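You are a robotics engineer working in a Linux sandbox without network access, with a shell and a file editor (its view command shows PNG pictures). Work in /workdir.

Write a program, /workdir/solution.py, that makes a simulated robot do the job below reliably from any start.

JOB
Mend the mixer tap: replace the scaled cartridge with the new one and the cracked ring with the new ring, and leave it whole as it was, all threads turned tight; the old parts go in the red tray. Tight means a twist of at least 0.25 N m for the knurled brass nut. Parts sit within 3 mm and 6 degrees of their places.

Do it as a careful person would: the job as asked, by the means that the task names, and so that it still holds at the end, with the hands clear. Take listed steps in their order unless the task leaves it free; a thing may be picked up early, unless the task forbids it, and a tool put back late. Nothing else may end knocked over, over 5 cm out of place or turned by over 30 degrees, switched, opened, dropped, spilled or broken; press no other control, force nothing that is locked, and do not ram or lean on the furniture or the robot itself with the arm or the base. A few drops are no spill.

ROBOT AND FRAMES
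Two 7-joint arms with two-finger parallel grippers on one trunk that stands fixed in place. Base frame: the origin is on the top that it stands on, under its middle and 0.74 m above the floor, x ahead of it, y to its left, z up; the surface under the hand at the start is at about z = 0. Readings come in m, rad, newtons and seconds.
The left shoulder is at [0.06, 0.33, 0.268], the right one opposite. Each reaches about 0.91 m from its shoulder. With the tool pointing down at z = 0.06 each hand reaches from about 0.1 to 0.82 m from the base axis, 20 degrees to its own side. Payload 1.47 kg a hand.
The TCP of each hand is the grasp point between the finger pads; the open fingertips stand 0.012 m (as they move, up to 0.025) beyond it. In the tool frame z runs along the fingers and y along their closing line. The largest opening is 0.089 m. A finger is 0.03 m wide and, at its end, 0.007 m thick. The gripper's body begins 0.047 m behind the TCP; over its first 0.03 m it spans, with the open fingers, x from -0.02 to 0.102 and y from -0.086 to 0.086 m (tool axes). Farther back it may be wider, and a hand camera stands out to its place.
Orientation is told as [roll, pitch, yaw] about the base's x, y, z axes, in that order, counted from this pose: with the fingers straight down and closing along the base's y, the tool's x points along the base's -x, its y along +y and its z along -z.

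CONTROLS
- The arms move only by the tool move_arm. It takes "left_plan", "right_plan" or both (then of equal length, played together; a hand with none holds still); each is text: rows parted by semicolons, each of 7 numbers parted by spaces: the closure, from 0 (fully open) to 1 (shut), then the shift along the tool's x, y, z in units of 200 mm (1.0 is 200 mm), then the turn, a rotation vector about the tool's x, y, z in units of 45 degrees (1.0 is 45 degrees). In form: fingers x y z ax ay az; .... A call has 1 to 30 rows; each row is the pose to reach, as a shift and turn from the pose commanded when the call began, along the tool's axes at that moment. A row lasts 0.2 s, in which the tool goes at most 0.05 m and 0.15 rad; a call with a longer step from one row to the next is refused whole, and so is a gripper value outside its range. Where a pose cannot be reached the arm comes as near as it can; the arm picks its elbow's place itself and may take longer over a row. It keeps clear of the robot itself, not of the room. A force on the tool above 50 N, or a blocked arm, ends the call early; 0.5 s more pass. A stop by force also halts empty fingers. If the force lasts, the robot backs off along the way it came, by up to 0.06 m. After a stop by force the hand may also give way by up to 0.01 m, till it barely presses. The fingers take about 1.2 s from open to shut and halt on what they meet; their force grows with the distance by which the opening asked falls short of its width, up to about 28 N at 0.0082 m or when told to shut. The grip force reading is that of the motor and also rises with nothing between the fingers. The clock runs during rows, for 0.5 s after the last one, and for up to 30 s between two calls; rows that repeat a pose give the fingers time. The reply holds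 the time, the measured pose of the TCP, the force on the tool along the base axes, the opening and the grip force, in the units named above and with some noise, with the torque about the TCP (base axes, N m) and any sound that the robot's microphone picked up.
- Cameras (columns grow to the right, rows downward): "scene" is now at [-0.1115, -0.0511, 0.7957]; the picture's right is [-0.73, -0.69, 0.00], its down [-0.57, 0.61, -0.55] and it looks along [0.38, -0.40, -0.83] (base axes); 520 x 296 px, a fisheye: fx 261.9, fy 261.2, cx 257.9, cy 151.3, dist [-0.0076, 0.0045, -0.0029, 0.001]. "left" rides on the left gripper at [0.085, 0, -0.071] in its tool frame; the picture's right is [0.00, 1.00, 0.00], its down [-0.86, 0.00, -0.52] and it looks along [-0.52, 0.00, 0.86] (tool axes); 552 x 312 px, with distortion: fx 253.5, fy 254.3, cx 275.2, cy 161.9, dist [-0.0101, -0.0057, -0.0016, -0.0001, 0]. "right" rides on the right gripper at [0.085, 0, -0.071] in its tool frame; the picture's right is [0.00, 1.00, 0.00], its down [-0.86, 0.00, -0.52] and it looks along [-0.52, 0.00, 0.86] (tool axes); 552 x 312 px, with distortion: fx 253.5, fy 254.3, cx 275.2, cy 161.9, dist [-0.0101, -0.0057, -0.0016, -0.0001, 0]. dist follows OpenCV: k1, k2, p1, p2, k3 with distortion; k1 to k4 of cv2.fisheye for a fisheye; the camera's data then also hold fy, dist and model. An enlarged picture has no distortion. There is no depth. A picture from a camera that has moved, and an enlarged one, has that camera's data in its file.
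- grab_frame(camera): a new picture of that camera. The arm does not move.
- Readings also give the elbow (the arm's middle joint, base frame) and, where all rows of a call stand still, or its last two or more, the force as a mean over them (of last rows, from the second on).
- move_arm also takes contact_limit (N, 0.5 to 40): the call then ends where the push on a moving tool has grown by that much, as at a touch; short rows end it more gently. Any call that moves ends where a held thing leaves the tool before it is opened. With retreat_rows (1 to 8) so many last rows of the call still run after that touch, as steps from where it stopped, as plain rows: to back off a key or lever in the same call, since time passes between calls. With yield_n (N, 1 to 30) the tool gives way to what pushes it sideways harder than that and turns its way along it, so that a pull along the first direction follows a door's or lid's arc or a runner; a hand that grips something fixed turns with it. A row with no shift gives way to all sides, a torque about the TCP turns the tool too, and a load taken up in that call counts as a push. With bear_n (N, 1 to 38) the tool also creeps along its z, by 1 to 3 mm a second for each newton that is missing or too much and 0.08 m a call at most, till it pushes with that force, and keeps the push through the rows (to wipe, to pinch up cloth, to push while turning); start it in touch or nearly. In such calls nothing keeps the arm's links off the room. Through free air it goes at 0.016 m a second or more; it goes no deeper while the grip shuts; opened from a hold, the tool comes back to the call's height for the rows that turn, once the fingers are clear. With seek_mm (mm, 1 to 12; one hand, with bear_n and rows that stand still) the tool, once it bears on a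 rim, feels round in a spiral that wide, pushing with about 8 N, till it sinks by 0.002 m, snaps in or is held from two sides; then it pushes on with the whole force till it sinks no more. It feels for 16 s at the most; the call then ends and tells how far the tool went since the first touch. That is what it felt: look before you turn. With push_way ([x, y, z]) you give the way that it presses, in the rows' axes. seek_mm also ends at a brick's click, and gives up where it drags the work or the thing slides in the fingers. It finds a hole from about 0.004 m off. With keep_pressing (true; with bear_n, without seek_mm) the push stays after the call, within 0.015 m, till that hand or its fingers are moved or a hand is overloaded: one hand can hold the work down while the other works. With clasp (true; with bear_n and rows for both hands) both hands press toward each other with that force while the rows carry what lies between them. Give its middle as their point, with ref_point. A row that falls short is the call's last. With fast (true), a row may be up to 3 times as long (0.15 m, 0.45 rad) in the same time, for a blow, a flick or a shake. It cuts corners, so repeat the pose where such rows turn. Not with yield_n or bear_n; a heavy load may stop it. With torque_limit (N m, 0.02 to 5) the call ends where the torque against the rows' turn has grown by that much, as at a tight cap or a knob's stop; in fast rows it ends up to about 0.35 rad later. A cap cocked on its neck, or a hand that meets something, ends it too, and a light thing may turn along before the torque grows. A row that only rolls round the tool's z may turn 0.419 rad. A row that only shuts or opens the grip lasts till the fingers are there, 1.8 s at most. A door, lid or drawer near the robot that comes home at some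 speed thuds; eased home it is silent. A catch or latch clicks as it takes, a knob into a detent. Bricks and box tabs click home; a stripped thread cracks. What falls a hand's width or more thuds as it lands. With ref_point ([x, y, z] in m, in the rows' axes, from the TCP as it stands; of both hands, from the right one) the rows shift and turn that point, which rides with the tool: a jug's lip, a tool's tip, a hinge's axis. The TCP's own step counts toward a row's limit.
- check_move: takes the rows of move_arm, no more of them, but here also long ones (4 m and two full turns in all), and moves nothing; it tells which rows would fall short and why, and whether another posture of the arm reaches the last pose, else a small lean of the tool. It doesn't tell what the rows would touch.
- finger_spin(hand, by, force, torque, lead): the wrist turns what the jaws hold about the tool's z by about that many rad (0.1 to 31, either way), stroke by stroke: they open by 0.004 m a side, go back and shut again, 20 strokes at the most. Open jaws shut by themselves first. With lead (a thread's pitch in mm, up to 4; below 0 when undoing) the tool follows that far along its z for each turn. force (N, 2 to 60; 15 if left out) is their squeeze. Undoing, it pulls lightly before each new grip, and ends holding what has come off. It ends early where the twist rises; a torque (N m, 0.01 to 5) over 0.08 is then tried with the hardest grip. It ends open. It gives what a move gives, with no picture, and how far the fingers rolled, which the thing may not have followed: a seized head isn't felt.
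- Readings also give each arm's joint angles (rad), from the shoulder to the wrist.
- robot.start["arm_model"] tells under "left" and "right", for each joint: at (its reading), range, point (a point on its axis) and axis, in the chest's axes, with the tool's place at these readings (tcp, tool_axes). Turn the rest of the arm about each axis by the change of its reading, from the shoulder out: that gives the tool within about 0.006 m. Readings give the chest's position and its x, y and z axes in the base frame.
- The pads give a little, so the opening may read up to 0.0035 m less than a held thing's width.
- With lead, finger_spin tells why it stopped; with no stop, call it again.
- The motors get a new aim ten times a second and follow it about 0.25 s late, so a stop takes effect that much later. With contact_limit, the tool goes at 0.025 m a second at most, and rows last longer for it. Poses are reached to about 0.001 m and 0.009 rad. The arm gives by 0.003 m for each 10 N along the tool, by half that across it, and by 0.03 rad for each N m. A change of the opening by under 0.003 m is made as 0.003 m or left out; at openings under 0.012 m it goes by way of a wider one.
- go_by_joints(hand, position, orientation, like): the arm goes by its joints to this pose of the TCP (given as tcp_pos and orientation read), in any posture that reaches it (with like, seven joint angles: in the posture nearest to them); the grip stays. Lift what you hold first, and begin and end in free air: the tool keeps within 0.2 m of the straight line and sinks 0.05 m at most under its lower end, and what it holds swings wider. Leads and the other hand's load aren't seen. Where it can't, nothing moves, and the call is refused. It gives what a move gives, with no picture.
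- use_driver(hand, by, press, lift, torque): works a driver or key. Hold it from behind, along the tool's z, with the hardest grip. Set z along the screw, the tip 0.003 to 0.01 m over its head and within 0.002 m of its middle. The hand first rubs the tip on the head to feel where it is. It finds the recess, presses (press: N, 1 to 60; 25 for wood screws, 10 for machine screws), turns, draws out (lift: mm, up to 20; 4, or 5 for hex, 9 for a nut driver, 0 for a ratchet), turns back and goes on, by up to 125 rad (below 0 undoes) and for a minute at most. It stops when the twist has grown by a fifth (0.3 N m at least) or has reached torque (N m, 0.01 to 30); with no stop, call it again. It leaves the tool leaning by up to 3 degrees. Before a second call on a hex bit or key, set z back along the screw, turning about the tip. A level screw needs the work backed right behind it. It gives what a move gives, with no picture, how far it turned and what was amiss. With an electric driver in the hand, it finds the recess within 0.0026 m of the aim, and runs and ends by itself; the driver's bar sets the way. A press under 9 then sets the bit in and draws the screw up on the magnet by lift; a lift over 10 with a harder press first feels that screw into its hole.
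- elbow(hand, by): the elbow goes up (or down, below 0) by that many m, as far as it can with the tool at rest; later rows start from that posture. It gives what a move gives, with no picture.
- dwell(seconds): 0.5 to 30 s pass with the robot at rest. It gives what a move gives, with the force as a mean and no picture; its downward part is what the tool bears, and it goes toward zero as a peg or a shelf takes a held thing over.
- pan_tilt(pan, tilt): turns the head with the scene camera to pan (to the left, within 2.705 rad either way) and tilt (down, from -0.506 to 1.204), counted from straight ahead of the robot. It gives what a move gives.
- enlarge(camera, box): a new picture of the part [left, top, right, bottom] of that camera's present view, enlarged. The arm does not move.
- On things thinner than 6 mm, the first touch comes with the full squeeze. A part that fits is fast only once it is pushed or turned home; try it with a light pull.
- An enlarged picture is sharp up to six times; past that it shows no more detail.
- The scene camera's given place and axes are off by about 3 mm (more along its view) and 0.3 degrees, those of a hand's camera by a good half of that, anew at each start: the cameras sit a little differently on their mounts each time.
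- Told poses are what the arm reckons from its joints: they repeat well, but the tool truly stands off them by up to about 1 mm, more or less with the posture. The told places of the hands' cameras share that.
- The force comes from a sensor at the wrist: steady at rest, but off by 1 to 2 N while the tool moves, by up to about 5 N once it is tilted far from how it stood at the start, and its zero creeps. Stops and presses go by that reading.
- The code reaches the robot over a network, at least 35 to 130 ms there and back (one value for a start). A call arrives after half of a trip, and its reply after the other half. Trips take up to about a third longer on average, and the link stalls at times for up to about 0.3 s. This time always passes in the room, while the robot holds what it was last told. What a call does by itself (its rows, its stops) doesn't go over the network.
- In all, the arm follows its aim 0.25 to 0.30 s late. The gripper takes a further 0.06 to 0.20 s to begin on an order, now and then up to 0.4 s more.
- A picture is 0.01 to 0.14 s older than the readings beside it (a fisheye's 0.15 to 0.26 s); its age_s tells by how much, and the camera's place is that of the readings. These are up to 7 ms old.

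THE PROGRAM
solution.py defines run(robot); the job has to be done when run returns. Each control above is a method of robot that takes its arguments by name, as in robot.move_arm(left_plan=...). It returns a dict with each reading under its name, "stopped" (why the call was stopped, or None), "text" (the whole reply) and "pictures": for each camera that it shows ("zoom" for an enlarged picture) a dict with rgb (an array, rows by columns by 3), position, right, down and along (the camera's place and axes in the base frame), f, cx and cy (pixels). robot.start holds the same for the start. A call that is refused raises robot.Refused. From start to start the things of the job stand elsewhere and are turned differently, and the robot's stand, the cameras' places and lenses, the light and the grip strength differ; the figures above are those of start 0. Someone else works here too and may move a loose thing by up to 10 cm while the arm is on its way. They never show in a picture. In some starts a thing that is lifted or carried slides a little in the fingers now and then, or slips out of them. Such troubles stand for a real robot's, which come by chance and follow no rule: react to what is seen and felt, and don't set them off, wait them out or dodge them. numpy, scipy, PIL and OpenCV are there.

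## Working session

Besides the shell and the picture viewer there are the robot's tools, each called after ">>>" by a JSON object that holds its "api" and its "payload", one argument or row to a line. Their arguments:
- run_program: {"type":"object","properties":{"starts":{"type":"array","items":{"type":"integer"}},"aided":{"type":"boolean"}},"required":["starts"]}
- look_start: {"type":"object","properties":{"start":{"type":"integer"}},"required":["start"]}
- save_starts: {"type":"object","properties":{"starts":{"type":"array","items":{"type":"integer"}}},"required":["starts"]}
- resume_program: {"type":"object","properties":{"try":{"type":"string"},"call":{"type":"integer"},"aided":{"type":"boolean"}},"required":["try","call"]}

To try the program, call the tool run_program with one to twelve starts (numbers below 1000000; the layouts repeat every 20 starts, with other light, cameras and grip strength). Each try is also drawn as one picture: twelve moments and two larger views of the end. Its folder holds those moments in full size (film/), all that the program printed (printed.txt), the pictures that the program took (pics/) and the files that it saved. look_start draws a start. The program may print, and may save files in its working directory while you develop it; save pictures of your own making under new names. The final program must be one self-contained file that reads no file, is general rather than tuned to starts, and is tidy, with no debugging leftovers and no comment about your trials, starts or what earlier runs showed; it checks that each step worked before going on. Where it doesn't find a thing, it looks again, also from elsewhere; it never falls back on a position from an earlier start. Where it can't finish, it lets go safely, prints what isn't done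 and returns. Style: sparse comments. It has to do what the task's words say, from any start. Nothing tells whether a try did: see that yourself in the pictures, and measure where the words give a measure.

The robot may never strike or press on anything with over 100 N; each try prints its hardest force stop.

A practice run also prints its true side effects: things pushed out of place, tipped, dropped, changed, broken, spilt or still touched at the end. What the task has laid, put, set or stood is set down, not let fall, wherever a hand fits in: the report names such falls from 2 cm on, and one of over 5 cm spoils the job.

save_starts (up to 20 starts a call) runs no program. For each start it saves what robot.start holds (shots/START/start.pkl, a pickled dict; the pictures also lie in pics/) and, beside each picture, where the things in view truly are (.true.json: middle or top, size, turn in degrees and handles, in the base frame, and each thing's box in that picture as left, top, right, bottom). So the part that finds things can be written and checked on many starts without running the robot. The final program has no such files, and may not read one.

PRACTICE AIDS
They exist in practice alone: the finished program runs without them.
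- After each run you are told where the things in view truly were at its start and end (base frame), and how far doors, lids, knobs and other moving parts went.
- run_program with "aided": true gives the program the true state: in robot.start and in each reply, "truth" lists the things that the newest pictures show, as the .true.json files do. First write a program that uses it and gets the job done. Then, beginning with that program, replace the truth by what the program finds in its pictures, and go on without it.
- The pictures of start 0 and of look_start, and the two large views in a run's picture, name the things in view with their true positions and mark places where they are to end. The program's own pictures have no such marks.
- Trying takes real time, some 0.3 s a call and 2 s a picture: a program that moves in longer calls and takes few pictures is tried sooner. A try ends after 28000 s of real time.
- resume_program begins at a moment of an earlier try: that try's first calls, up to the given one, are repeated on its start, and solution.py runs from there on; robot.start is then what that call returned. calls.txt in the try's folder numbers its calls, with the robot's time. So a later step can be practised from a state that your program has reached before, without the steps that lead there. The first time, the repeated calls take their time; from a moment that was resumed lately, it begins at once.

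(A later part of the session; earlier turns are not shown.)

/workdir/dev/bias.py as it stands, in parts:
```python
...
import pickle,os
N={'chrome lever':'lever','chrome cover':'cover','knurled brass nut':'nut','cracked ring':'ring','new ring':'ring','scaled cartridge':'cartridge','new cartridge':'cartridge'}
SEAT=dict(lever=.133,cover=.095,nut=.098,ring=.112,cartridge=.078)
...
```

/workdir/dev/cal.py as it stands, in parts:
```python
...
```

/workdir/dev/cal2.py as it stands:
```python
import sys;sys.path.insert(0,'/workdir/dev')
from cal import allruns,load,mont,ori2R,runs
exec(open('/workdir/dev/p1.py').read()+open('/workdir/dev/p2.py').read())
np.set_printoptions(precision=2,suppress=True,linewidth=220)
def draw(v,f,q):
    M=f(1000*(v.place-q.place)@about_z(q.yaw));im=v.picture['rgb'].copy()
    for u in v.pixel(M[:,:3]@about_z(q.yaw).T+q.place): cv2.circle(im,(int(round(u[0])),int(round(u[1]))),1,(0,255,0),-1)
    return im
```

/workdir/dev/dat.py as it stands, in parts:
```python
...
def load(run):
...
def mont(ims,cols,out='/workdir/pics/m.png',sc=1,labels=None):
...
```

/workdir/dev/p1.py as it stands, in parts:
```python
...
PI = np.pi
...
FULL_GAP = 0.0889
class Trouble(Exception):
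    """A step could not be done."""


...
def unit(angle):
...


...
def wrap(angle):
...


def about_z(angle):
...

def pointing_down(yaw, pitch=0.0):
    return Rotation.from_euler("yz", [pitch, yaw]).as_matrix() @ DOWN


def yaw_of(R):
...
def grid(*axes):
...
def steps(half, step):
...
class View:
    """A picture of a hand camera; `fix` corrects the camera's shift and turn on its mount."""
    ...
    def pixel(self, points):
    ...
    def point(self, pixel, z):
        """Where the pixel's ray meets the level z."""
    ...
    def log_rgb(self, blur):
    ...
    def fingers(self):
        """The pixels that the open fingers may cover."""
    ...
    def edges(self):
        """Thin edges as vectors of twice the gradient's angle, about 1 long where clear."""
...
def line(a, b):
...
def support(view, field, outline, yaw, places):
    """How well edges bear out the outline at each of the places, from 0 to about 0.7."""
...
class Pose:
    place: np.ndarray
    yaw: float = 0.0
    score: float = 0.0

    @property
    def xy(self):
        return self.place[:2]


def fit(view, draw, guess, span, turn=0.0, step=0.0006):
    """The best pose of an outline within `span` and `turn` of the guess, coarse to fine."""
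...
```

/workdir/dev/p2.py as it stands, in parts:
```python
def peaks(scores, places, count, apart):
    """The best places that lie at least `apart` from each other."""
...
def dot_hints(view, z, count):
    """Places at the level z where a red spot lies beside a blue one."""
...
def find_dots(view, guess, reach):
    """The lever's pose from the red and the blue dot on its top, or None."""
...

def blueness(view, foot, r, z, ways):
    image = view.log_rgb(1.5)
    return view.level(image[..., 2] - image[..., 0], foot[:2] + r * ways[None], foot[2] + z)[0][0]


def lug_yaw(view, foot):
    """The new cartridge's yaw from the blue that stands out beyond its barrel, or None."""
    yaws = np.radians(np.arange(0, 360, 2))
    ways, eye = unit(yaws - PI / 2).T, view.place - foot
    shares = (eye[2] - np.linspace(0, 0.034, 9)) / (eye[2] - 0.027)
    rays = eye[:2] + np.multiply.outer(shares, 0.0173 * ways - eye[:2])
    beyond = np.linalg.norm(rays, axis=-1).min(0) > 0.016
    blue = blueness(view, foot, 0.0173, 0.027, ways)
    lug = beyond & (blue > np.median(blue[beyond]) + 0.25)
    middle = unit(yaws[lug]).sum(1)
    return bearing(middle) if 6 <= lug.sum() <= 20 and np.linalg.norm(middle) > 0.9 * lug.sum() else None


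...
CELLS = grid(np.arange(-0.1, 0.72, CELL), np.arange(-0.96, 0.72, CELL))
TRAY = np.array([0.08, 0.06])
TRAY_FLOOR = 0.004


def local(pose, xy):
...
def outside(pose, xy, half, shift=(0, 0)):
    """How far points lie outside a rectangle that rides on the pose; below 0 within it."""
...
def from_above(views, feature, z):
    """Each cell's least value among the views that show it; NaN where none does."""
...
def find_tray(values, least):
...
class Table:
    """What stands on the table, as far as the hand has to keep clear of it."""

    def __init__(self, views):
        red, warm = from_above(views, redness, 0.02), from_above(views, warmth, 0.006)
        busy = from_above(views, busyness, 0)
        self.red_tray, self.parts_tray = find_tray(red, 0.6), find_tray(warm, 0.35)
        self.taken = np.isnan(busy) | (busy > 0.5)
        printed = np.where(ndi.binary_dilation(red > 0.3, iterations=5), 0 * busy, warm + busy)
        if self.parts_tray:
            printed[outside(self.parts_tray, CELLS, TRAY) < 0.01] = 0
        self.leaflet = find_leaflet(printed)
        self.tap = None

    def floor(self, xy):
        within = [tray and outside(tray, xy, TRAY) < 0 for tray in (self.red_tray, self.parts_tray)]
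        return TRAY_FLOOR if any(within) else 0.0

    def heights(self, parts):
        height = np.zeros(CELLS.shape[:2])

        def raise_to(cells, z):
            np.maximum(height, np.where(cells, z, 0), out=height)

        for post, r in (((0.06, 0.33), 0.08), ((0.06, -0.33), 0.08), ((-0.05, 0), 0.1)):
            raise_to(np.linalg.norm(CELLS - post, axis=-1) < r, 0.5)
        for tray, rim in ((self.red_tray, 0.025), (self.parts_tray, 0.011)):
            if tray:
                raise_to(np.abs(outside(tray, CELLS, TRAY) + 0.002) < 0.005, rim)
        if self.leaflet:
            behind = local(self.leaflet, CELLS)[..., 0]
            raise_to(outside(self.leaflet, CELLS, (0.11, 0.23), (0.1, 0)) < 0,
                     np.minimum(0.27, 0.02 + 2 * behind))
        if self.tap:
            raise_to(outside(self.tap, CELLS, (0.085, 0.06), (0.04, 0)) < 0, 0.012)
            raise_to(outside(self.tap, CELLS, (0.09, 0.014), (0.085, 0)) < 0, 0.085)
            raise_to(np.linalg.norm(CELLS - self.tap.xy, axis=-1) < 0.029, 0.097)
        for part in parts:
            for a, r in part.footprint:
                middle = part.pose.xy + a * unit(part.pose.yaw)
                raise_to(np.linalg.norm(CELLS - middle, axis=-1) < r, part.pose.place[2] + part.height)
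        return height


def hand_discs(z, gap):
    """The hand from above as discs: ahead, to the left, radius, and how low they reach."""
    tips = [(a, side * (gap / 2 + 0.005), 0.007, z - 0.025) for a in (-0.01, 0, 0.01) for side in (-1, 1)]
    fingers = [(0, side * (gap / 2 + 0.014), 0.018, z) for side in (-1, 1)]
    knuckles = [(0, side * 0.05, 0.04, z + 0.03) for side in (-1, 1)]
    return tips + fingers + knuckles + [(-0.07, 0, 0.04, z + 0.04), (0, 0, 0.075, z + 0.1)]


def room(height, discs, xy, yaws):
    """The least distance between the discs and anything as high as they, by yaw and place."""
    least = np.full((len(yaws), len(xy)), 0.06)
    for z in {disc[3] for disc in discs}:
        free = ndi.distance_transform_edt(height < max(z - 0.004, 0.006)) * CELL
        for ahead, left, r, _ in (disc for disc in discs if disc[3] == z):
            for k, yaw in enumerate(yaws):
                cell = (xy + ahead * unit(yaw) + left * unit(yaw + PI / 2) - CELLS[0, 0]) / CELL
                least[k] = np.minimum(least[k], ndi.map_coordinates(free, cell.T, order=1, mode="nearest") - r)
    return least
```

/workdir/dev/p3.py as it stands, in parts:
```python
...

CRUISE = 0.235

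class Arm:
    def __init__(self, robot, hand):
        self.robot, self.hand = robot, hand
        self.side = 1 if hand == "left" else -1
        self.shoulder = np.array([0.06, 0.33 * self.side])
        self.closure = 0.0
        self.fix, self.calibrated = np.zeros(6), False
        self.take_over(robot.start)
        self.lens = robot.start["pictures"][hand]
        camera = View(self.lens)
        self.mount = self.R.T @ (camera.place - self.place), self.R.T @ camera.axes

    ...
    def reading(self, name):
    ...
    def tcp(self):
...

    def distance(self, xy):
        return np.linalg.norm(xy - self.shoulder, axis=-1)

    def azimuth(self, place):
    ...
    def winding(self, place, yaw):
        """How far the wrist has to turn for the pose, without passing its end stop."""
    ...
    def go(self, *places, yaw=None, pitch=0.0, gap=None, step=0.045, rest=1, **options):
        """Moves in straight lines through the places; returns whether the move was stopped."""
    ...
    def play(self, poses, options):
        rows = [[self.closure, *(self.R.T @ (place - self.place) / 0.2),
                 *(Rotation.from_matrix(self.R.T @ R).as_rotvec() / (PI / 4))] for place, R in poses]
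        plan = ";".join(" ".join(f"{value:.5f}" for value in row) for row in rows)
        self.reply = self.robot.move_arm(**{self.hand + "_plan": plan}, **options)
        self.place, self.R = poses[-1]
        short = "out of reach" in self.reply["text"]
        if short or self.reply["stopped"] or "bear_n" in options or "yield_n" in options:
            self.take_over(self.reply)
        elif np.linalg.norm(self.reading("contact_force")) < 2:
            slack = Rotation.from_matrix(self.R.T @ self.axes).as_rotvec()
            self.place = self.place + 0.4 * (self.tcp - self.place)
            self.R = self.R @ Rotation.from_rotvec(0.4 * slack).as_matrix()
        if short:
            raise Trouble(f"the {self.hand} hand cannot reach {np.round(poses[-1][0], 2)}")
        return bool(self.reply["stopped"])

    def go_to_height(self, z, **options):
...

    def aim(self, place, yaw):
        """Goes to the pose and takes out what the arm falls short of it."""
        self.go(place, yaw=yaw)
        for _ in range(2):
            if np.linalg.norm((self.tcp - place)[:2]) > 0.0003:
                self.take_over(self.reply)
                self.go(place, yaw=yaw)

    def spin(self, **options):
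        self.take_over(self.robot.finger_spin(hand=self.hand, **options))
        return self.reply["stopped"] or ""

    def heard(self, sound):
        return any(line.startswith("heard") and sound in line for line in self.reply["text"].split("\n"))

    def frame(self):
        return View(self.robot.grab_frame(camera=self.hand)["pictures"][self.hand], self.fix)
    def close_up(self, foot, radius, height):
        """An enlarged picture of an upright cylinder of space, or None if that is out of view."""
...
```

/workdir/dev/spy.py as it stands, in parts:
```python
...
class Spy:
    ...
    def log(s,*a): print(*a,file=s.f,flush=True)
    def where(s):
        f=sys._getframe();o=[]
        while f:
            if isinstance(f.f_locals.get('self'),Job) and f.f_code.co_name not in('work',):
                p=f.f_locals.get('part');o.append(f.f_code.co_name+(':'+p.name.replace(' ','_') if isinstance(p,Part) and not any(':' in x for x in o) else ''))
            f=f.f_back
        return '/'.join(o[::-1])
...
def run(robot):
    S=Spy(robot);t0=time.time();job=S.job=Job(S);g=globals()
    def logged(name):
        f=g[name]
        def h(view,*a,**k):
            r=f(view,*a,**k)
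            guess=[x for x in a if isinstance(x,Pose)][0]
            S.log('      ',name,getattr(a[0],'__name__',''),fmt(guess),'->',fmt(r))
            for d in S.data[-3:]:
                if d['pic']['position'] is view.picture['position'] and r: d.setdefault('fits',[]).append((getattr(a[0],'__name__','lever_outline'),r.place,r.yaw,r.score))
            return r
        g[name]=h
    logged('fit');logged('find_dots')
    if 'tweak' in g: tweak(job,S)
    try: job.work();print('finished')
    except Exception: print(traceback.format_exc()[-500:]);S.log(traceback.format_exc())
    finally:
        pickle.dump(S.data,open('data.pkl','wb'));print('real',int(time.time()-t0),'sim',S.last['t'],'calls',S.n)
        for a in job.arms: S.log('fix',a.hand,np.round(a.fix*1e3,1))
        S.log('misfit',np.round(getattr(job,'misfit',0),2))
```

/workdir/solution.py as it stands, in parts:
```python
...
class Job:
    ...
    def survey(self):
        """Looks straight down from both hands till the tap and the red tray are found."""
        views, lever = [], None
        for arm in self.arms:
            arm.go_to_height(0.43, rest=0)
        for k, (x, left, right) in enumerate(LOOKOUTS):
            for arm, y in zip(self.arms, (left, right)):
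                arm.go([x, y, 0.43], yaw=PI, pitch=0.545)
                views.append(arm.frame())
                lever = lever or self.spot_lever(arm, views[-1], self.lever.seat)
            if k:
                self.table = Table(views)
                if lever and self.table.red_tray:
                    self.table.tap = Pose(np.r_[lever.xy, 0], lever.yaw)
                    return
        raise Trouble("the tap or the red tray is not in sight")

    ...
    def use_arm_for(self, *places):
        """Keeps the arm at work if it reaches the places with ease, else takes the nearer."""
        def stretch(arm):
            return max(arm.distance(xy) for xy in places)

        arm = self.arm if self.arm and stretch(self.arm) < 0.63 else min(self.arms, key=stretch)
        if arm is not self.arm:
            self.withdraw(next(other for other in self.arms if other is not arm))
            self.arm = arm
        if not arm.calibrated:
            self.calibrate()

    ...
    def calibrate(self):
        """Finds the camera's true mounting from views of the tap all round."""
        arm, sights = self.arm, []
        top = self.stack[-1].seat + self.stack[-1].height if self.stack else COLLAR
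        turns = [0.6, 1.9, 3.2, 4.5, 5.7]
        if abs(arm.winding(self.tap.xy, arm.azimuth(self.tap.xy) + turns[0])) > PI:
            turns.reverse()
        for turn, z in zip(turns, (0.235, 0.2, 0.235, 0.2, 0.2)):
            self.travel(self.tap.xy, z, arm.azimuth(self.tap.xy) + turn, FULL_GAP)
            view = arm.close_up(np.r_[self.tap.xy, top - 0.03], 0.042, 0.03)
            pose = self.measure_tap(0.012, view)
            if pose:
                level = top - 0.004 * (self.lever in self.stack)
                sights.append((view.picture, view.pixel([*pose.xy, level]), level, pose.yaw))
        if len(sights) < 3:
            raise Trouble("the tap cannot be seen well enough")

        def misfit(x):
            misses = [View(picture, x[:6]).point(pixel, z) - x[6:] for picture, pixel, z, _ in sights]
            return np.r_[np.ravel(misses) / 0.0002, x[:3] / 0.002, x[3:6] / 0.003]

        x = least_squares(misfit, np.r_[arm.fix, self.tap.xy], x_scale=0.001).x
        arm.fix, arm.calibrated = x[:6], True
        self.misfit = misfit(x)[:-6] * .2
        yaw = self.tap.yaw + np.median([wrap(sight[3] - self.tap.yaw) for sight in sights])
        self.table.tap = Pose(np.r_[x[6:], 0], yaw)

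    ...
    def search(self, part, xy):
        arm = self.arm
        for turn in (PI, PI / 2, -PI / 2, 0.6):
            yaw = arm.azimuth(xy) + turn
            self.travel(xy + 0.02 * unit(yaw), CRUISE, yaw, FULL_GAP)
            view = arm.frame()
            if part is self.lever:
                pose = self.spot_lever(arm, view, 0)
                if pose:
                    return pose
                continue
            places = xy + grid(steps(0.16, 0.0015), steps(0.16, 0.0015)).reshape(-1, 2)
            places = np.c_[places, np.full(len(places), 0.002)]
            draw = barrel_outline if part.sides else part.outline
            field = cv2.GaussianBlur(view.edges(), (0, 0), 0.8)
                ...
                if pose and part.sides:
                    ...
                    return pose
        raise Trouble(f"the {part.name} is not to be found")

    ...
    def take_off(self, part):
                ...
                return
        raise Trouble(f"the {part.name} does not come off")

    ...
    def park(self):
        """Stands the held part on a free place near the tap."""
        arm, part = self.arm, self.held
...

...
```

View /workdir/pics/m.png

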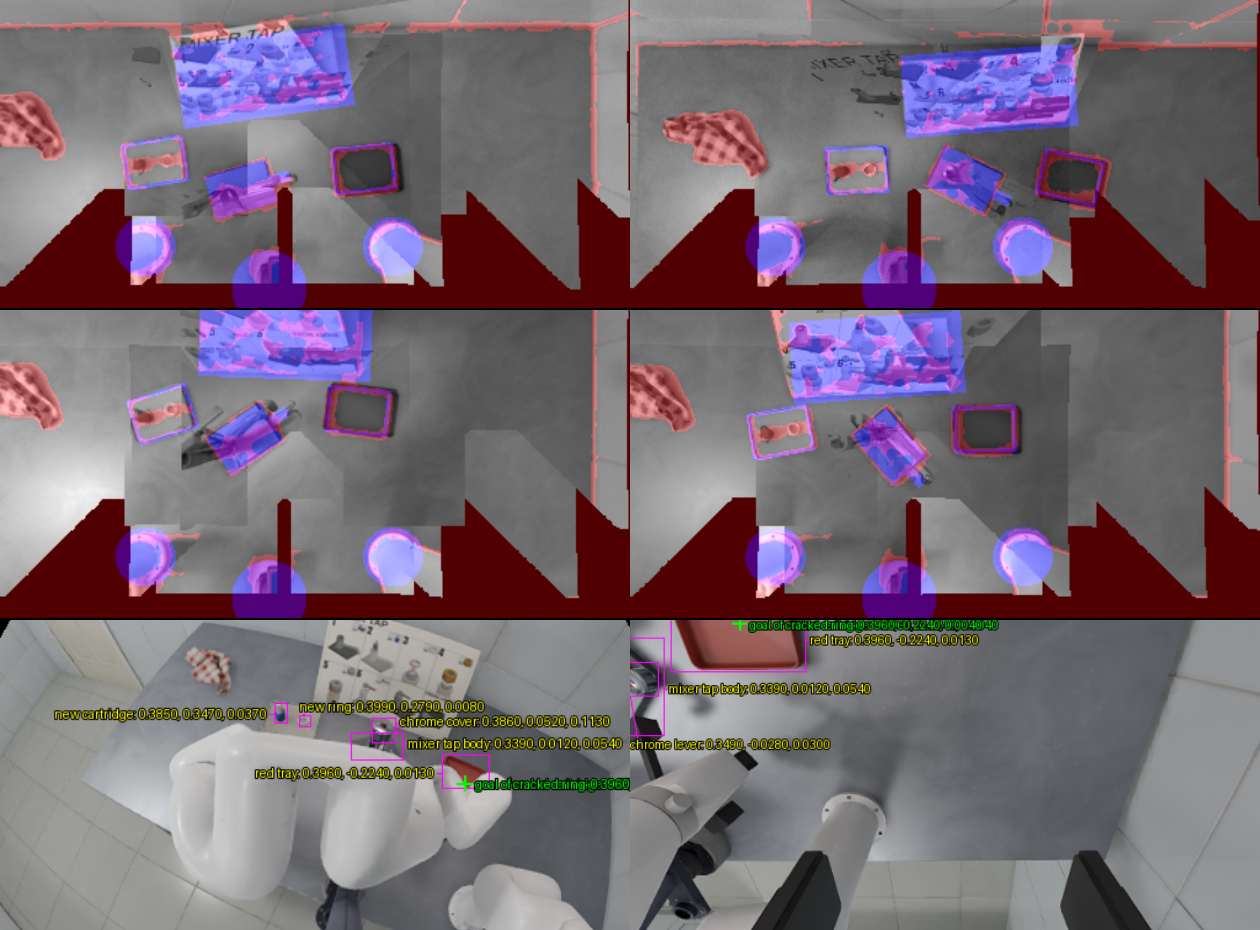

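```bash
cd /workdir && cp dev/p4.py dev/p4_v1.py && python3 - <<'E'
s=open('/workdir/dev/p1.py').read()
s=s.replace('''    """A step could not be done."""
''','''    """The job cannot go on."""


class Miss(Trouble):
    """A step did not work, and may be tried again."""


class Slipped(Miss):
    """The held part has left the fingers."""
''')
open('/workdir/dev/p1.py','w').write(s)

s=open('/workdir/dev/p2.py').read()
s=s.replace('''TRAY_FLOOR = 0.004
''','''TRAY_FLOOR = 0.004
PLATE = 0.016
''')
s=s.replace('''        within = [tray and outside(tray, xy, TRAY) < 0 for tray in (self.red_tray, self.parts_tray)]
        return TRAY_FLOOR if any(within) else 0.0
''','''        level = PLATE * (outside(self.tap, xy, (0.085, 0.06), (0.04, 0)) < 0)
        for tray in filter(None, (self.red_tray, self.parts_tray)):
            level = np.maximum(level, TRAY_FLOOR * (outside(tray, xy, TRAY) < 0))
        return level
''')
s=s.replace('''        height = np.zeros(CELLS.shape[:2])

''','''        height = self.floor(CELLS)

''')
s=s.replace('''        if self.tap:
            raise_to(outside(self.tap, CELLS, (0.085, 0.06), (0.04, 0)) < 0, 0.012)
            raise_to(outside(self.tap, CELLS, (0.09, 0.014), (0.085, 0)) < 0, 0.085)
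            raise_to(np.linalg.norm(CELLS - self.tap.xy, axis=-1) < 0.029, 0.097)
''','''        raise_to(outside(self.tap, CELLS, (0.09, 0.014), (0.085, 0)) < 0, 0.085)
        raise_to(np.linalg.norm(CELLS - self.tap.xy, axis=-1) < 0.029, column)
''').replace("def heights(self, parts):","def heights(self, parts, column):")
s=s.replace("z - 0.025) for a in","z - 0.022) for a in").replace("height < max(z - 0.004, 0.006)","height < max(z - 0.002, 0.006)")
s=s.replace('''def blueness(view, foot, r, z, ways):
    image = view.log_rgb(1.5)
    return view.level(image[..., 2] - image[..., 0], foot[:2] + r * ways[None], foot[2] + z)[0][0]


''','').replace('''    blue = blueness(view, foot, 0.0173, 0.027, ways)
''','''    image = view.log_rgb(1.5)
    blue = view.level(image[..., 2] - image[..., 0], foot[:2] + 0.0173 * ways[None], foot[2] + 0.027)[0][0]
''')
open('/workdir/dev/p2.py','w').write(s)

s=open('/workdir/dev/p3.py').read()
s=s.replace("CRUISE = 0.235","CRUISE = 0.2")
s=s.replace("        self.closure = 0.0\n","        self.closure = self.load = 0.0\n")
s=s.replace('''        if short:
            raise Trouble(f"the {self.hand} hand cannot reach {np.round(poses[-1][0], 2)}")
        return bool(self.reply["stopped"])
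''','''        stopped = self.reply["stopped"] or ""
        if self.load and (self.gap < self.load - 0.005 or "left the tool" in stopped):
            raise Slipped("it slipped out of the fingers")
        if short:
            raise Miss(f"the {self.hand} hand cannot reach {np.round(poses[-1][0], 2)}")
        if stopped and not options:
            raise Miss(f"the {self.hand} hand was stopped on its way")
        return bool(stopped)
''')
a=s.index('    def aim(');b=s.index('    def spin(')
s=s[:a]+'''    def aim(self, place, yaw):
        """Goes to the pose and takes out what the arm falls short of it."""
        self.go(place, yaw=yaw)
        if np.linalg.norm((self.tcp - place)[:2]) > 0.0006:
            self.go(place, yaw=yaw)

    def touch_down(self, z, force=4):
        return self.go_to_height(z, step=0.004, contact_limit=force)

    def set_gap(self, gap):
        self.load = 0.0
        self.go(gap=gap, rest=0)

'''+s[b:]
s=s.replace('''    def spin(self, **options):
        self.take_over''','''    def spin(self, **options):
        self.load = 0.0
        self.take_over''').replace('''        return self.reply["stopped"] or ""

    def heard(self, sound):
        return any(line.startswith("heard") and sound in line for line in self.reply["text"].split("\\n"))
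''','''        self.closure = 1 - self.gap / FULL_GAP
        return self.reply["stopped"] or ""
''')
s=s.replace('''    def distance(self, xy):''','''    @property
    def twist(self):
        return self.reading("moment")[2]

    def distance(self, xy):''')
open('/workdir/dev/p3.py','w').write(s)
E
cat > dev/p4.py <<'E'


# ---------------------------------------------------------------- the job

@dataclass(eq=False)
class Part:
    name: str
    outline: Callable
    radius: float
    height: float
    width: float            # where the fingers take it
    hold: float             # the TCP's height over its foot in the grip
    crown: float            # where fingertips meet it from above, over its foot
    seat: float             # its foot's height in the tap ...
    entry: float            # ... where it may first meet the tap
    guided: float           # ... and from where the tap guides it
    push: float = 0.0       # the force that the grip can push it on with, if it is a push fit
    sides: int = 0          # how many ways the fingers can take it; 0 if round
    handle: tuple = ()
    pose: Pose = None       # where it stands when loose; a score of 0 means somewhere near there
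    proud: float = 0.0      # how far over its seat it stands when in the tap

    @property
    def footprint(self):
        return [(0, self.radius), *self.handle]

    @property
    def opening(self):
        return self.width + (0.016 if self.height < 0.01 else 0.022)


def cartridge(name):
    return Part(name, cartridge_outline, 0.019, 0.066, 0.009, 0.071, 0.066, 0.078, 0.107, 0.102, 30, 4)


def ring(name):
    return Part(name, ring_outline, 0.017, 0.008, 0.034, 0.026, 0.008, 0.112, 0.122, 0.116)


ALL_YAWS = np.arange(24) * PI / 12
LOOKOUTS = ((0.42, 0.22, -0.36), (0.24, 0.14, -0.22), (0.33, 0.4, -0.55), (0.35, 0.1, -0.2))
COLLAR = 0.107
STEM = 0.144
HOVER = 0.115
CLEAR = 0.17
FINGERTIP = 0.025
TIGHT = 0.35


class Job:
    def __init__(self, robot):
        self.arms = Arm(robot, "left"), Arm(robot, "right")
        self.lever = Part("lever", lever_outline, 0.019, 0.028, 0.038, 0.028, 0.024, 0.133, STEM, 0.141, 15, 2,
                          ((0.035, 0.012), (0.055, 0.012), (0.078, 0.012)))
        self.cover = Part("cover", cover_outline, 0.027, 0.036, 0.054, 0.032, 0.036, 0.095, 0.124, 0.105, 8)
        self.nut = Part("nut", nut_outline, 0.023, 0.026, 0.046, 0.028, 0.026, 0.098, 0.12, 0.108)
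        self.old_ring, self.new_ring = ring("cracked ring"), ring("new ring")
        self.old_cartridge, self.new_cartridge = cartridge("scaled cartridge"), cartridge("new cartridge")
        self.stack = [self.old_cartridge, self.old_ring, self.nut, self.cover, self.lever]
        self.parts = self.stack + [self.new_cartridge, self.new_ring]
        self.arm = self.table = self.held = self.grip = self.bias = None

    @property
    def tap(self):
        return self.table.tap

    def in_tap(self, part):
        return Pose(np.r_[self.tap.xy, part.seat + part.proud], self.tap.yaw)

    def summit(self):
        return max([COLLAR] + [part.seat + part.proud + part.height for part in self.stack])

    # ---- getting about

    def survey(self):
        """Looks straight down from both hands till the tap and the trays are found."""
        views, lever = [], None
        for arm in self.arms:
            arm.go_to_height(0.43, rest=0)
        for k, (x, left, right) in enumerate(LOOKOUTS):
            for arm, y in zip(self.arms, (left, right)):
                arm.go([x, y, 0.43], yaw=PI, pitch=0.545)
                views.append(arm.frame())
                lever = lever or self.spot_lever(arm, views[-1], self.lever.seat)
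            if k and lever:
                self.table = Table(views, Pose(np.r_[lever.xy, 0], lever.yaw))
                if self.table.red_tray and self.table.parts_tray:
                    return
        if not (lever and self.table.red_tray):
            raise Trouble("the tap or the red tray is not in sight")

    def heights(self, xy=None, but=None):
        at_tap = xy is not None and np.linalg.norm(xy - self.tap.xy) < 0.02
        return self.table.heights([part for part in self.parts if part.pose and part.pose.score and part is not but],
                                  0.097 if at_tap else self.summit())

    def merit(self, xy, z, gap, yaws, but=None):
        """How well the hand fits in at each of the yaws; below 0 where it does not."""
        clear = room(self.heights(xy, but), hand_discs(z, gap), xy[None], yaws)[:, 0]
        ease = self.arm.ease(xy, yaws)
        turn = np.abs([self.arm.winding(xy, yaw) for yaw in yaws])
        return np.minimum(clear, 0.025) + 0.004 * np.minimum(ease, 1.2) - (ease < 0.35) - 0.0003 * turn

    def best_yaw(self, xy, z, gap, but=None):
        return ALL_YAWS[self.merit(xy, z, gap, ALL_YAWS, but).argmax()]

    def open_air(self, xy):
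        """The nearest place that the hand can cruise to: within reach, and in front of the leaflet."""
        arm, leaflet = self.arm, self.table.leaflet
        xy = arm.shoulder + (xy - arm.shoulder) * np.clip(1, 0.21 / arm.distance(xy), 0.65 / arm.distance(xy))
        return xy - max(0, local(leaflet, xy)[0]) * unit(leaflet.yaw) if leaflet else xy

    def travel(self, xy, z, yaw, gap=None):
        """Goes over the things on the table, round the arm's own post."""
        arm = self.arm
        here = arm.place[:2]
        if np.linalg.norm(xy - here) < 0.055 and abs(arm.winding(xy, yaw)) < 0.3:
            level = max(z, arm.place[2])
            arm.go([*here, level], [*xy, level], [*xy, z], yaw=yaw, gap=gap, rest=2)
            return
        a, b = self.open_air(here), self.open_air(xy)
        share = np.clip((arm.shoulder - a) @ (b - a) / ((b - a) @ (b - a) + 1e-9), 0, 1)
        level = max(CRUISE, self.summit() + 0.035)
        if arm.place[2] < level - 0.002:
            arm.go([*here, max(arm.place[2], CLEAR)], [*a, level], rest=0)
        level = max(level, arm.place[2])
        arm.go([*a, level], [*self.open_air(a + share * (b - a)), level], [*b, level], yaw=yaw, gap=gap, rest=0)
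        arm.go([*b, max(z, CRUISE)], [*xy, max(z, CLEAR)], [*xy, z], yaw=yaw, rest=2)

    def withdraw(self, arm):
        xy, z = arm.place[:2], arm.place[2]
        inward = arm.shoulder + min(0.6, arm.distance(xy)) * unit(arm.azimuth(xy))
        if z < 0.33:
            arm.go([*xy, max(z, CRUISE)], [*inward, 0.33], rest=0)
        arm.go([0.3, 0.52 * arm.side, 0.42], yaw=PI)

    def use_arm_for(self, *places):
        """Keeps the arm at work if it reaches the places with ease, else takes the nearer."""
        def stretch(arm):
            return max(arm.distance(xy) for xy in (self.tap.xy, *places))

        arm = self.arm if self.arm and stretch(self.arm) < 0.65 else min(self.arms, key=stretch)
        if arm is not self.arm:
            self.withdraw(next(other for other in self.arms if other is not arm))
            self.arm = arm
        if not arm.calibrated:
            self.calibrate()

    # ---- seeing and feeling

    def spot_lever(self, arm, view, z):
        for strength, xy in dot_hints(view, z + 0.024, 3):
            guess = Pose(np.r_[xy, z])
            near = strength > 0.1 and arm.close_up(guess.place, 0.03, 0.03)
            pose = near and find_dots(near, guess, 0.03)
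            if pose:
                return pose
        return None

    def measure(self, part, guess, reach, view=None):
        """The part's pose from a close-up, if it stands within `reach` of the guess; None is the bare tap."""
        radius, height = (part.radius, part.height) if part else (0.019, 0)
        view = view or self.arm.close_up(guess.place, radius + reach + 0.003, height)
        if view is None:
            return None
        if part is self.lever:
            return find_dots(view, guess, reach + 0.01)
        outline = collar_outline if not part else stem_outline if part.sides and part in self.stack else part.outline
        pose = fit(view, outline, guess, (reach, reach, 0), 0.15 if not part or part.sides else 0)
        return pose if pose.score > 0.11 + 4 * reach else None

    def tap_top(self):
        """The tap's topmost part and its pose; None stands for the collar."""
        if self.stack:
            return self.stack[-1], self.in_tap(self.stack[-1])
        return None, Pose(np.r_[self.tap.xy, COLLAR], self.tap.yaw)

    def sight_tap(self, yaw):
        """Hovers by the tap, so that nothing held hides it, and finds its topmost part anew."""
        held, (top, guess) = self.held, self.tap_top()
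        z = self.summit() + (held.hold + 0.024 if held else 0.04)
        aside = np.array([0.03, 0.04 * bool(held.handle)] if held else [0, 0])
        for turn, reach in ((0, 0.007), (0, 0.02), (1.2, 0.02)):
            yaw += turn * np.sign(wrap(yaw - self.arm.azimuth(self.tap.xy)))
            self.travel(self.tap.xy + turned(aside, yaw), z, yaw)
            pose = self.measure(top, guess, reach)
            if pose:
                keyed = not top or top is self.lever and not top.proud
                self.table.tap = Pose(np.r_[pose.xy, 0], pose.yaw if keyed else self.tap.yaw)
                return Pose(pose.place, pose.yaw if top and top.proud else self.tap.yaw, pose.score)
        raise Miss("the tap does not look as it should")

    def calibrate(self):
        """Finds the camera's true mounting from views of the tap all round."""
        arm, sights = self.arm, []
        top, guess = self.tap_top()
        level = guess.place[2] + (top.crown if top else 0)
        turns = [0.6, 1.9, 3.2, 4.5, 5.7]
        if abs(arm.winding(self.tap.xy, arm.azimuth(self.tap.xy) + turns[0])) > PI:
            turns.reverse()
        for turn, z in zip(turns, (0.235, 0.2, 0.235, 0.2, 0.2)):
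            self.travel(self.tap.xy, z, arm.azimuth(self.tap.xy) + turn, FULL_GAP)
            view = arm.close_up(np.r_[self.tap.xy, level - 0.026], 0.042, 0.03)
            pose = self.measure(top, guess, 0.012, view)
            if pose:
                sights.append((view.picture, view.pixel([*pose.xy, level])))
        if len(sights) < 3:
            raise Miss("the tap cannot be seen well enough")

        def misfit(x):
            misses = [View(picture, x[:6]).point(pixel, level) - x[6:] for picture, pixel in sights]
            return np.r_[np.ravel(misses) / 0.0002, x[:3] / 0.002, x[3:6] / 0.003]

        x = least_squares(misfit, np.r_[arm.fix, self.tap.xy], x_scale=0.001).x
        arm.fix, arm.calibrated = x[:6], True
        self.table.tap = Pose(np.r_[x[6:], 0], self.tap.yaw)

    def feel_for(self, part, force=0, margin=0.012):
        """Finds by a touch from above, or a push of that force, whether and how high the part sits in the tap."""
        arm = self.arm
        seated = part.seat + part.crown + FINGERTIP
        self.travel(self.tap.xy, seated + margin, arm.yaw if arm.ease(self.tap.xy, arm.yaw) > 0.3 else arm.yaw + PI)
        arm.set_gap(0 if part.sides else 0.024)
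        if arm.touch_down(seated - 0.005) and force and arm.tcp[2] > seated - 0.003:
            arm.go(rest=8, bear_n=force)
        proud = arm.tcp[2] - seated
        arm.go_to_height(arm.tcp[2] + 0.02, rest=0)
        if proud < -0.003:
            return False
        part.pose, part.proud = None, proud if proud > 0.002 else 0.0
        self.stack.append(part)
        return True

    def search(self, part):
        """Looks for a loose part round about where it was, from several sides."""
        arm, middle = self.arm, part.pose.xy
        for k in range(8):
            yaw = arm.azimuth(middle) + (PI, PI / 2, -PI / 2, 0.6)[k % 4]
            xy = middle + 0.18 * (k // 4) * unit(yaw)
            self.travel(self.open_air(xy), 0.235, arm.azimuth(xy) + wrap(yaw - arm.azimuth(middle)), FULL_GAP)
            for guess in self.candidates(part, xy):
                part.pose = self.confirm(part, guess) or part.pose
                if part.pose.score:
                    return True
        return False

    def candidates(self, part, xy):
        arm, view = self.arm, self.arm.frame()
        if part is self.lever:
            pose = self.spot_lever(arm, view, 0)
            return [pose] if pose else []
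        places = xy + grid(steps(0.16, 0.0015), steps(0.16, 0.0015)).reshape(-1, 2)
        for known in [self.tap] + [other.pose for other in self.parts if other.pose and other.pose.score]:
            places = places[np.linalg.norm(places - known.xy, axis=1) > 0.025]
        places = np.c_[places, self.table.floor(places)]
        draw = barrel_outline if part.sides else part.outline
        field = cv2.GaussianBlur(view.edges(), (0, 0), 0.8)
        scores = support(view, field, draw(1000 * (view.place - [*xy, 0])), 0, places)
        found = []
        for _, place in peaks(scores, places, 4, 0.02):
            near = arm.close_up(place, part.radius + 0.01, part.height)
            found += [fit(near, draw, Pose(place), (0.006, 0.006, 0))] if near else []
        return sorted((pose for pose in found if pose.score > 0.2), key=lambda pose: -pose.score)[:2]

    def confirm(self, part, guess):
        """Looks at a candidate from nearer, the new cartridge from straight above for its lug."""
        arm, yaw = self.arm, self.arm.yaw
        if part is not self.new_cartridge:
            self.travel(self.open_air(guess.xy), CRUISE, yaw)
            if part.sides == 4:
                return fit(arm.close_up(guess.place, 0.03, 0.07), cartridge_outline, guess, (0.003, 0.003, 0), PI / 4)
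            return self.measure(part, guess, 0.015)
        self.travel(self.open_air(guess.xy + 0.085 * unit(yaw)), CRUISE, yaw)
        view = arm.close_up(guess.place, part.radius + 0.008, part.height)
        pose = fit(view, shoulder_outline, guess, (0.004, 0.004, 0))
        pose.yaw = lug_yaw(view, pose.place)
        return None if pose.yaw is None else pose

    def recover(self, part):
        """Finds a part that is not where it was: on the table, or fallen back into the tap."""
        self.use_arm_for(part.pose.xy)
        if np.linalg.norm(part.pose.xy - self.tap.xy) < 0.07 and self.feel_for(part, margin=0.06):
            return
        if not self.search(part):
            raise Trouble(f"the {part.name} is not to be found")

    # ---- handling

    def grasp_yaw(self, part, pose):
        z = pose.place[2] + part.hold
        if not part.sides:
            return self.best_yaw(pose.xy, z, part.opening, part)
        turns = np.arange(part.sides) * 2 * PI / part.sides
        merit = self.merit(pose.xy, z, part.opening, pose.yaw + turns, part)
        if part not in self.stack:
            merit += self.merit(self.tap.xy, part.seat + part.hold, part.opening, self.tap.yaw + turns)
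        if part is self.new_cartridge:
            merit[1::2] += 0.01
        return pose.yaw + turns[merit.argmax()]

    def pick(self, part, *then):
        """Takes the part from the tap or the table, with an arm that also reaches where it goes then."""
        if part.pose and not part.pose.score:
            self.recover(part)
        pose = part.pose or self.in_tap(part)
        self.use_arm_for(pose.xy, *then)
        arm, yaw = self.arm, self.grasp_yaw(part, pose)
        if part in self.stack:
            pose = self.sight_tap(yaw)
        else:
            self.travel(pose.xy, HOVER, yaw, part.opening)
            pose = self.measure(part, pose, 0.008)
        if pose and part.sides:
            yaw = pose.yaw + whole(yaw - pose.yaw, part.sides)
        if not (pose and self.reach_round(part, pose, yaw)):
            if part.pose:
                part.pose = Pose(part.pose.place)
            raise Miss(f"the {part.name} is not where it was")
        if part is self.nut and part in self.stack:
            self.unscrew()
        else:
            arm.set_gap(0)
        if abs(arm.gap - part.width) > 0.004:
            arm.set_gap(part.opening)
            raise Miss(f"the fingers did not get the {part.name}")
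        arm.closure, arm.load = 1.0, part.width
        self.held, part.pose = part, None
        if part in self.stack:
            self.pull_off()

    def reach_round(self, part, pose, yaw):
        """Lowers the open fingers round the part and notes how it stands between them."""
        arm = self.arm
        above = pose.place[2] + part.height + 0.035
        self.travel(pose.xy, above, yaw, part.opening)
        if np.linalg.norm(arm.tcp[:2] - pose.xy) > 0.0006:
            arm.aim([*pose.xy, above], yaw)
        if arm.touch_down(pose.place[2] + part.hold, 6):
            return False
        view = arm.close_up(pose.place, part.radius + 0.006, part.height)
        pose = self.measure(part, pose, 0.003, view)
        if pose:
            frame = about_z(yaw_of(arm.axes))
            turn = whole(pose.yaw - yaw, 4) if part.sides == 4 else wrap(pose.yaw - yaw_of(arm.axes))
            self.grip = Pose((pose.place - arm.tcp) @ frame * [1, 0, 1], turn)
            free = pose if part in self.stack else fit(view, part.outline, pose, (0.003, 0.003, 0.003), step=0.0003)
            self.bias = (free.place - pose.place) @ frame
        return bool(pose)

    def unscrew(self):
        for _ in range(4):
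            if "come off" in self.arm.spin(by=-30, lead=-2, force=25):
                self.nut.proud = self.arm.tcp[2] - self.nut.hold - self.nut.seat
                return

    def pull_off(self):
        """Pulls the held part out of the tap, gently enough that the tap stays standing."""
        arm, part = self.arm, self.held
        start, weight = arm.tcp[2], 2.5
        self.stack = [other for other in self.stack if other is not part]
        for _ in range(25):
            arm.go(arm.place + [0, 0, 0.002], rest=0)
            risen = arm.tcp[2] - start
            if risen > 0.003 and arm.push > -weight:
                part.proud = 0.0
                return
            if risen > 0.008 and arm.push < -22:
                break
        arm.go_to_height(start, step=0.003)
        self.let_go()
        self.stack.append(part)
        raise Miss(f"the {part.name} does not come off")

    def check_grip(self):
        """Measures how the held part sits in the fingers now; it may have slid."""
        arm, part, grip = self.arm, self.held, self.grip
        yaw = yaw_of(arm.axes)
        guess = Pose(arm.tcp + about_z(yaw) @ grip.place, yaw + grip.yaw)
        view = arm.close_up(guess.place - [0, 0, 0.014], part.radius + 0.006, part.height + 0.02)
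        pose = fit(view, part.outline, guess, (0.002, 0.002, 0), 0.25 if part.handle else 0)
        slid = fit(view, part.outline, Pose(guess.place - [0, 0, 0.006], pose.yaw), (0.004, 0.004, 0.012))
        slid.place = slid.place - about_z(yaw) @ self.bias
        if abs(slid.place[2] - guess.place[2]) > 0.0012 and slid.score > 1.1 * pose.score:
            pose = slid
        if pose.score > 0.12:
            self.grip = Pose((pose.place - arm.tcp) @ about_z(yaw), wrap(pose.yaw - yaw))

    def foot(self):
        return self.arm.tcp + about_z(self.arm.yaw) @ self.grip.place

    def let_go(self):
        self.arm.set_gap(self.held.opening)
        self.held = None

    def set_down(self, xy, yaw):
        arm, part = self.arm, self.held
        floor = self.table.floor(xy)
        self.travel(xy, floor + part.hold + 0.028, yaw)
        self.check_grip()
        arm.touch_down(floor - self.grip.place[2] - 0.005, 3)
        guess = Pose(np.r_[self.foot()[:2], floor], yaw + self.grip.yaw)
        self.let_go()
        part.pose = guess
        arm.go_to_height(HOVER, rest=2)
        part.pose = self.measure(part, guess, 0.005) or guess
        if not part.pose.score:
            raise Miss(f"the {part.name} does not stand where it was put")

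    def park(self):
        """Stands the held part on a free place near the tap."""
        arm, part = self.arm, self.held
        places = CELLS[::3, ::3].reshape(-1, 2)
        places = places[(np.abs(arm.distance(places) - 0.42) < 0.17) & (places[:, 0] > 0.1)]
        if self.table.leaflet:
            places = places[local(self.table.leaflet, places)[:, 0] < -0.03]
        height = np.maximum(self.heights(), 0.025 * (self.table.taken | (self.table.floor(CELLS) > 0)))
        ahead = np.cos(self.grip.yaw)
        discs = hand_discs(part.hold, part.opening) + [(a * ahead, 0, r, 0) for a, r in part.footprint]
        yaws = ALL_YAWS[::2]
        merit = np.minimum(room(height, discs, places, yaws), 0.022)
        merit -= 0.03 * np.linalg.norm(places - self.tap.xy, axis=1)
        merit -= (arm.ease(places, yaws[:, None]) < 0.8) + 0.0007 * np.abs(
            [arm.winding(places, yaw) for yaw in yaws])
        i, j = np.unravel_index(merit.argmax(), merit.shape)
        self.set_down(places[j], yaws[i])
        if part is self.new_cartridge:
            part.pose.score = 0.0

    def offer(self):
        """Lowers the held part into the tap till the tap guides it."""
        arm, part = self.arm, self.held
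        yaw = self.best_yaw(self.tap.xy, part.seat + part.hold, part.opening)
        for _ in range(3):
            self.sight_tap(self.tap.yaw - self.grip.yaw if part.sides else yaw)
            self.check_grip()
            yaw = self.tap.yaw - self.grip.yaw if part.sides else yaw
            xy, hang = self.tap.xy - turned(self.grip.xy, yaw), -self.grip.place[2]
            self.travel(xy, arm.place[2], yaw)
            arm.aim([*xy, max(part.entry, self.summit()) + 0.005 + hang], yaw)
            arm.touch_down(part.seat + hang - 0.001)
            if self.foot()[2] > part.guided:
                self.check_grip()
            if self.foot()[2] > part.guided:
                arm.go(rest=1, bear_n=9, seek_mm=3)
            if self.foot()[2] < part.guided:
                return
        raise Miss(f"the {part.name} does not go in")

    def push_in(self):
        arm, part = self.arm, self.held
        yaw = arm.yaw
        arm.go(rest=12, bear_n=part.push)
        for turn in (0.06, -0.06, 0.12, -0.12) if part is self.new_cartridge else ():
            if self.foot()[2] > part.seat + 0.003:
                arm.go(arm.place, yaw=yaw + turn, rest=6, bear_n=part.push)

    def screw_on(self):
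        """Runs the nut down and turns it on till the wrist feels that it is tight."""
        arm = self.arm
        for _ in range(4):
            if arm.spin(by=30, lead=2, force=25, torque=0.1):
                break
        arm.go(arm.place, yaw=arm.azimuth(arm.place) + 3.5, gap=self.nut.opening)
        slack = arm.twist
        arm.set_gap(0)
        for _ in range(40):
            arm.go(arm.place, yaw=arm.yaw - 0.025)
            if arm.twist - slack > TIGHT:
                return True
        return False

    # ---- the steps

    def find_spare(self, part):
        tray = self.table.parts_tray
        part.pose = Pose(tray.place if tray else 2 * self.tap.place - self.table.red_tray.place)
        self.recover(part)

    def put_aside(self, part):
        self.pick(part)
        self.park()

    def discard(self, part):
        tray = self.table.red_tray
        self.pick(part, tray.xy)
        arm = self.arm
        way = unit(tray.yaw) * np.sign(unit(tray.yaw) @ (arm.shoulder - tray.xy))
        xy = tray.xy + (0.042 if part.sides else -0.005) * way
        self.set_down(xy, self.best_yaw(xy, TRAY_FLOOR + part.hold, part.opening))
        self.travel(self.open_air(tray.xy - 0.03 * unit(arm.yaw)), 0.235, arm.yaw, FULL_GAP)
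        tray = self.table.red_tray = find_tray(from_above([arm.frame()], redness, 0.02), 0.6) or tray
        if outside(tray, part.pose.xy, TRAY) > -part.radius:
            raise Miss(f"the {part.name} is not in the red tray")

    def fit_on(self, part):
        if part in self.stack:
            self.put_aside(part)
        self.pick(part)
        self.offer()
        tight = part is not self.nut or self.screw_on()
        if part.push:
            self.push_in()
        proud = self.foot()[2] - part.seat
        self.let_go()
        part.pose = Pose(self.tap.place)
        if not self.feel_for(part, 38 if part.push else 0, max(proud, 0) + 0.012) or part.proud or not tight:
            raise Miss(f"the {part.name} is not home")

    def persist(self, step, part):
        for tries_left in range(6, -1, -1):
            try:
                if self.held:
                    self.pull_off()
                    self.park()
                return step(part)
            except Miss as miss:
                if isinstance(miss, Slipped):
                    self.held.pose, self.held = Pose(self.arm.place * [1, 1, 0]), None
                    self.arm.set_gap(part.opening)
                if not tries_left:
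                    raise

    def work(self):
        self.survey()
        for step, parts in ((self.find_spare, (self.new_cartridge, self.new_ring)),
                            (self.put_aside, (self.lever, self.cover, self.nut)),
                            (self.discard, (self.old_ring, self.old_cartridge)),
                            (self.fit_on, (self.new_cartridge, self.new_ring, self.nut, self.cover, self.lever))):
            for part in parts:
                self.persist(step, part)
        self.sight_tap(self.arm.yaw)
        self.withdraw(self.arm)
E
python3 - <<'E'
s=open('/workdir/dev/p1.py').read()
s=s.replace('''def pointing_down''','''def turned(xy, angle):
    return about_z(angle)[:2, :2] @ xy


def whole(angle, sides):
    """The angle rounded to whole steps of a shape with so many sides."""
    return round(angle * sides / (2 * PI)) * 2 * PI / sides


def pointing_down''')
open('/workdir/dev/p1.py','w').write(s)
s=open('/workdir/dev/p2.py').read()
s=s.replace("    def __init__(self, views):\n","    def __init__(self, views, tap):\n        self.tap = tap\n").replace("        self.tap = None\n","")
open('/workdir/dev/p2.py','w').write(s)
s=open('/workdir/dev/spy.py').read()
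s=s.replace("not in('work',)","not in('work','persist')").replace("        S.log('misfit',np.round(getattr(job,'misfit',0),2))\n","")
s=s.replace("print(traceback.format_exc()[-500:])","print(traceback.format_exc()[-160:])")
s=s.replace("    if 'tweak' in g","""    def ini(self,*a):
        Exception.__init__(self,*a);S.log('      RAISE',type(self).__name__,*a,S.where());print(S.n,type(self).__name__,*a)
    Trouble.__init__=ini
    if 'tweak' in g""")
open('/workdir/dev/spy.py','w').write(s)
E
cat > /tmp/c.py <<'E'
import sys;sys.path.insert(0,'/workdir/dev')
from cal2 import *
exec(open('/workdir/dev/p3.py').read()+open('/workdir/dev/p4.py').read())
import pickle,types
ims=[]
for r in ['015_start1','015_start4','015_start8','015_start13','014_start10','014_start17']:
    D=load(r);V=[View(d['pic']) for d in D if d['tag']=='survey' and d['cam']!='zoom'];t=D[-1]['truth']
    J=Job(types.SimpleNamespace(start=pickle.load(open('/workdir/shots/%s/start.pkl'%r.split('start')[1],'rb'))))
    J.table=T=Table(V,Pose(np.r_[D[3]['truth']['chrome cover']['centre'][:2],0],np.radians(t['mixer tap body']['yaw'])))
    J.arm=min(J.arms,key=lambda a:max(a.distance(T.tap.xy),a.distance(T.parts_tray.xy)))
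    def sd(xy,yaw): J.held.pose=Pose(np.r_[xy,0],yaw,1);print(J.held.name,'%.2f'%np.linalg.norm(xy-T.tap.xy),end=' ')
    J.set_down=sd
    for p in (J.lever,J.cover,J.nut):
        J.held=p;J.stack.remove(p);J.grip=Pose(np.zeros(3));J.park()
    print(r,J.arm.hand)
    g=from_above(V,lambda v:v.picture['rgb'][...,1],0);h=J.heights()
    im=np.dstack([np.nan_to_num(g)]*3);im[...,0]+=80*T.taken;im[...,2]+=120*(h>0)
    ims.append(cv2.resize(np.clip(im,0,255).astype(np.uint8)[::-1,::-1],None,fx=1.3,fy=1.3))
mont(ims,2)
E
python3 /tmp/c.py
```

```text
lever 0.25 cover 0.24 nut 0.34 015_start1 left
lever 0.22 cover 0.30 nut 0.13 015_start4 right
lever 0.13 cover 0.13 nut 0.13 015_start8 left
lever 0.14 cover 0.17 nut 0.14 015_start13 left
lever 0.17 cover 0.16 nut 0.34 014_start10 right
lever 0.13 cover 0.14 nut 0.21 014_start17 left
```

View /workdir/pics/m.png

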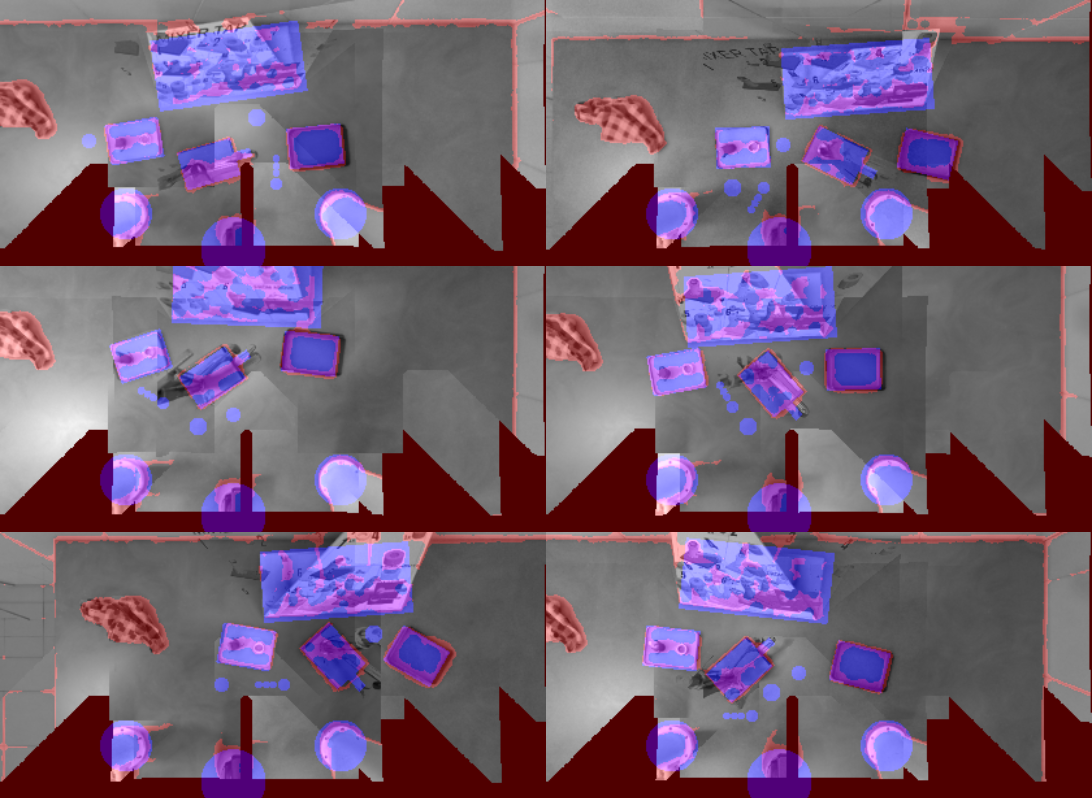

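```bash
cd /workdir && python3 - <<'E'
s=open('/workdir/dev/p4.py').read()
s=s.replace('''                self.nut.proud = self.arm.tcp[2] - self.nut.hold - self.nut.seat
''','')
s=s.replace('''        if np.linalg.norm(part.pose.xy - self.tap.xy) < 0.07 and self.feel_for(part, margin=0.06):
            return
        if not self.search(part):
''','''        near = np.linalg.norm(part.pose.xy - self.tap.xy) < 0.07
        if not (near and self.feel_for(part, margin=0.06) or self.search(part)):
''')
open('/workdir/dev/p4.py','w').write(s)
E
echo "TIGHT=0.7" > dev/t2.py; cat dev/p1.py dev/p2.py dev/p3.py dev/p4.py dev/t2.py dev/spy.py > solution.py && python3 -m pyflakes solution.py 2>&1 | head
```

```text
python3.13: No module named pyflakes
```

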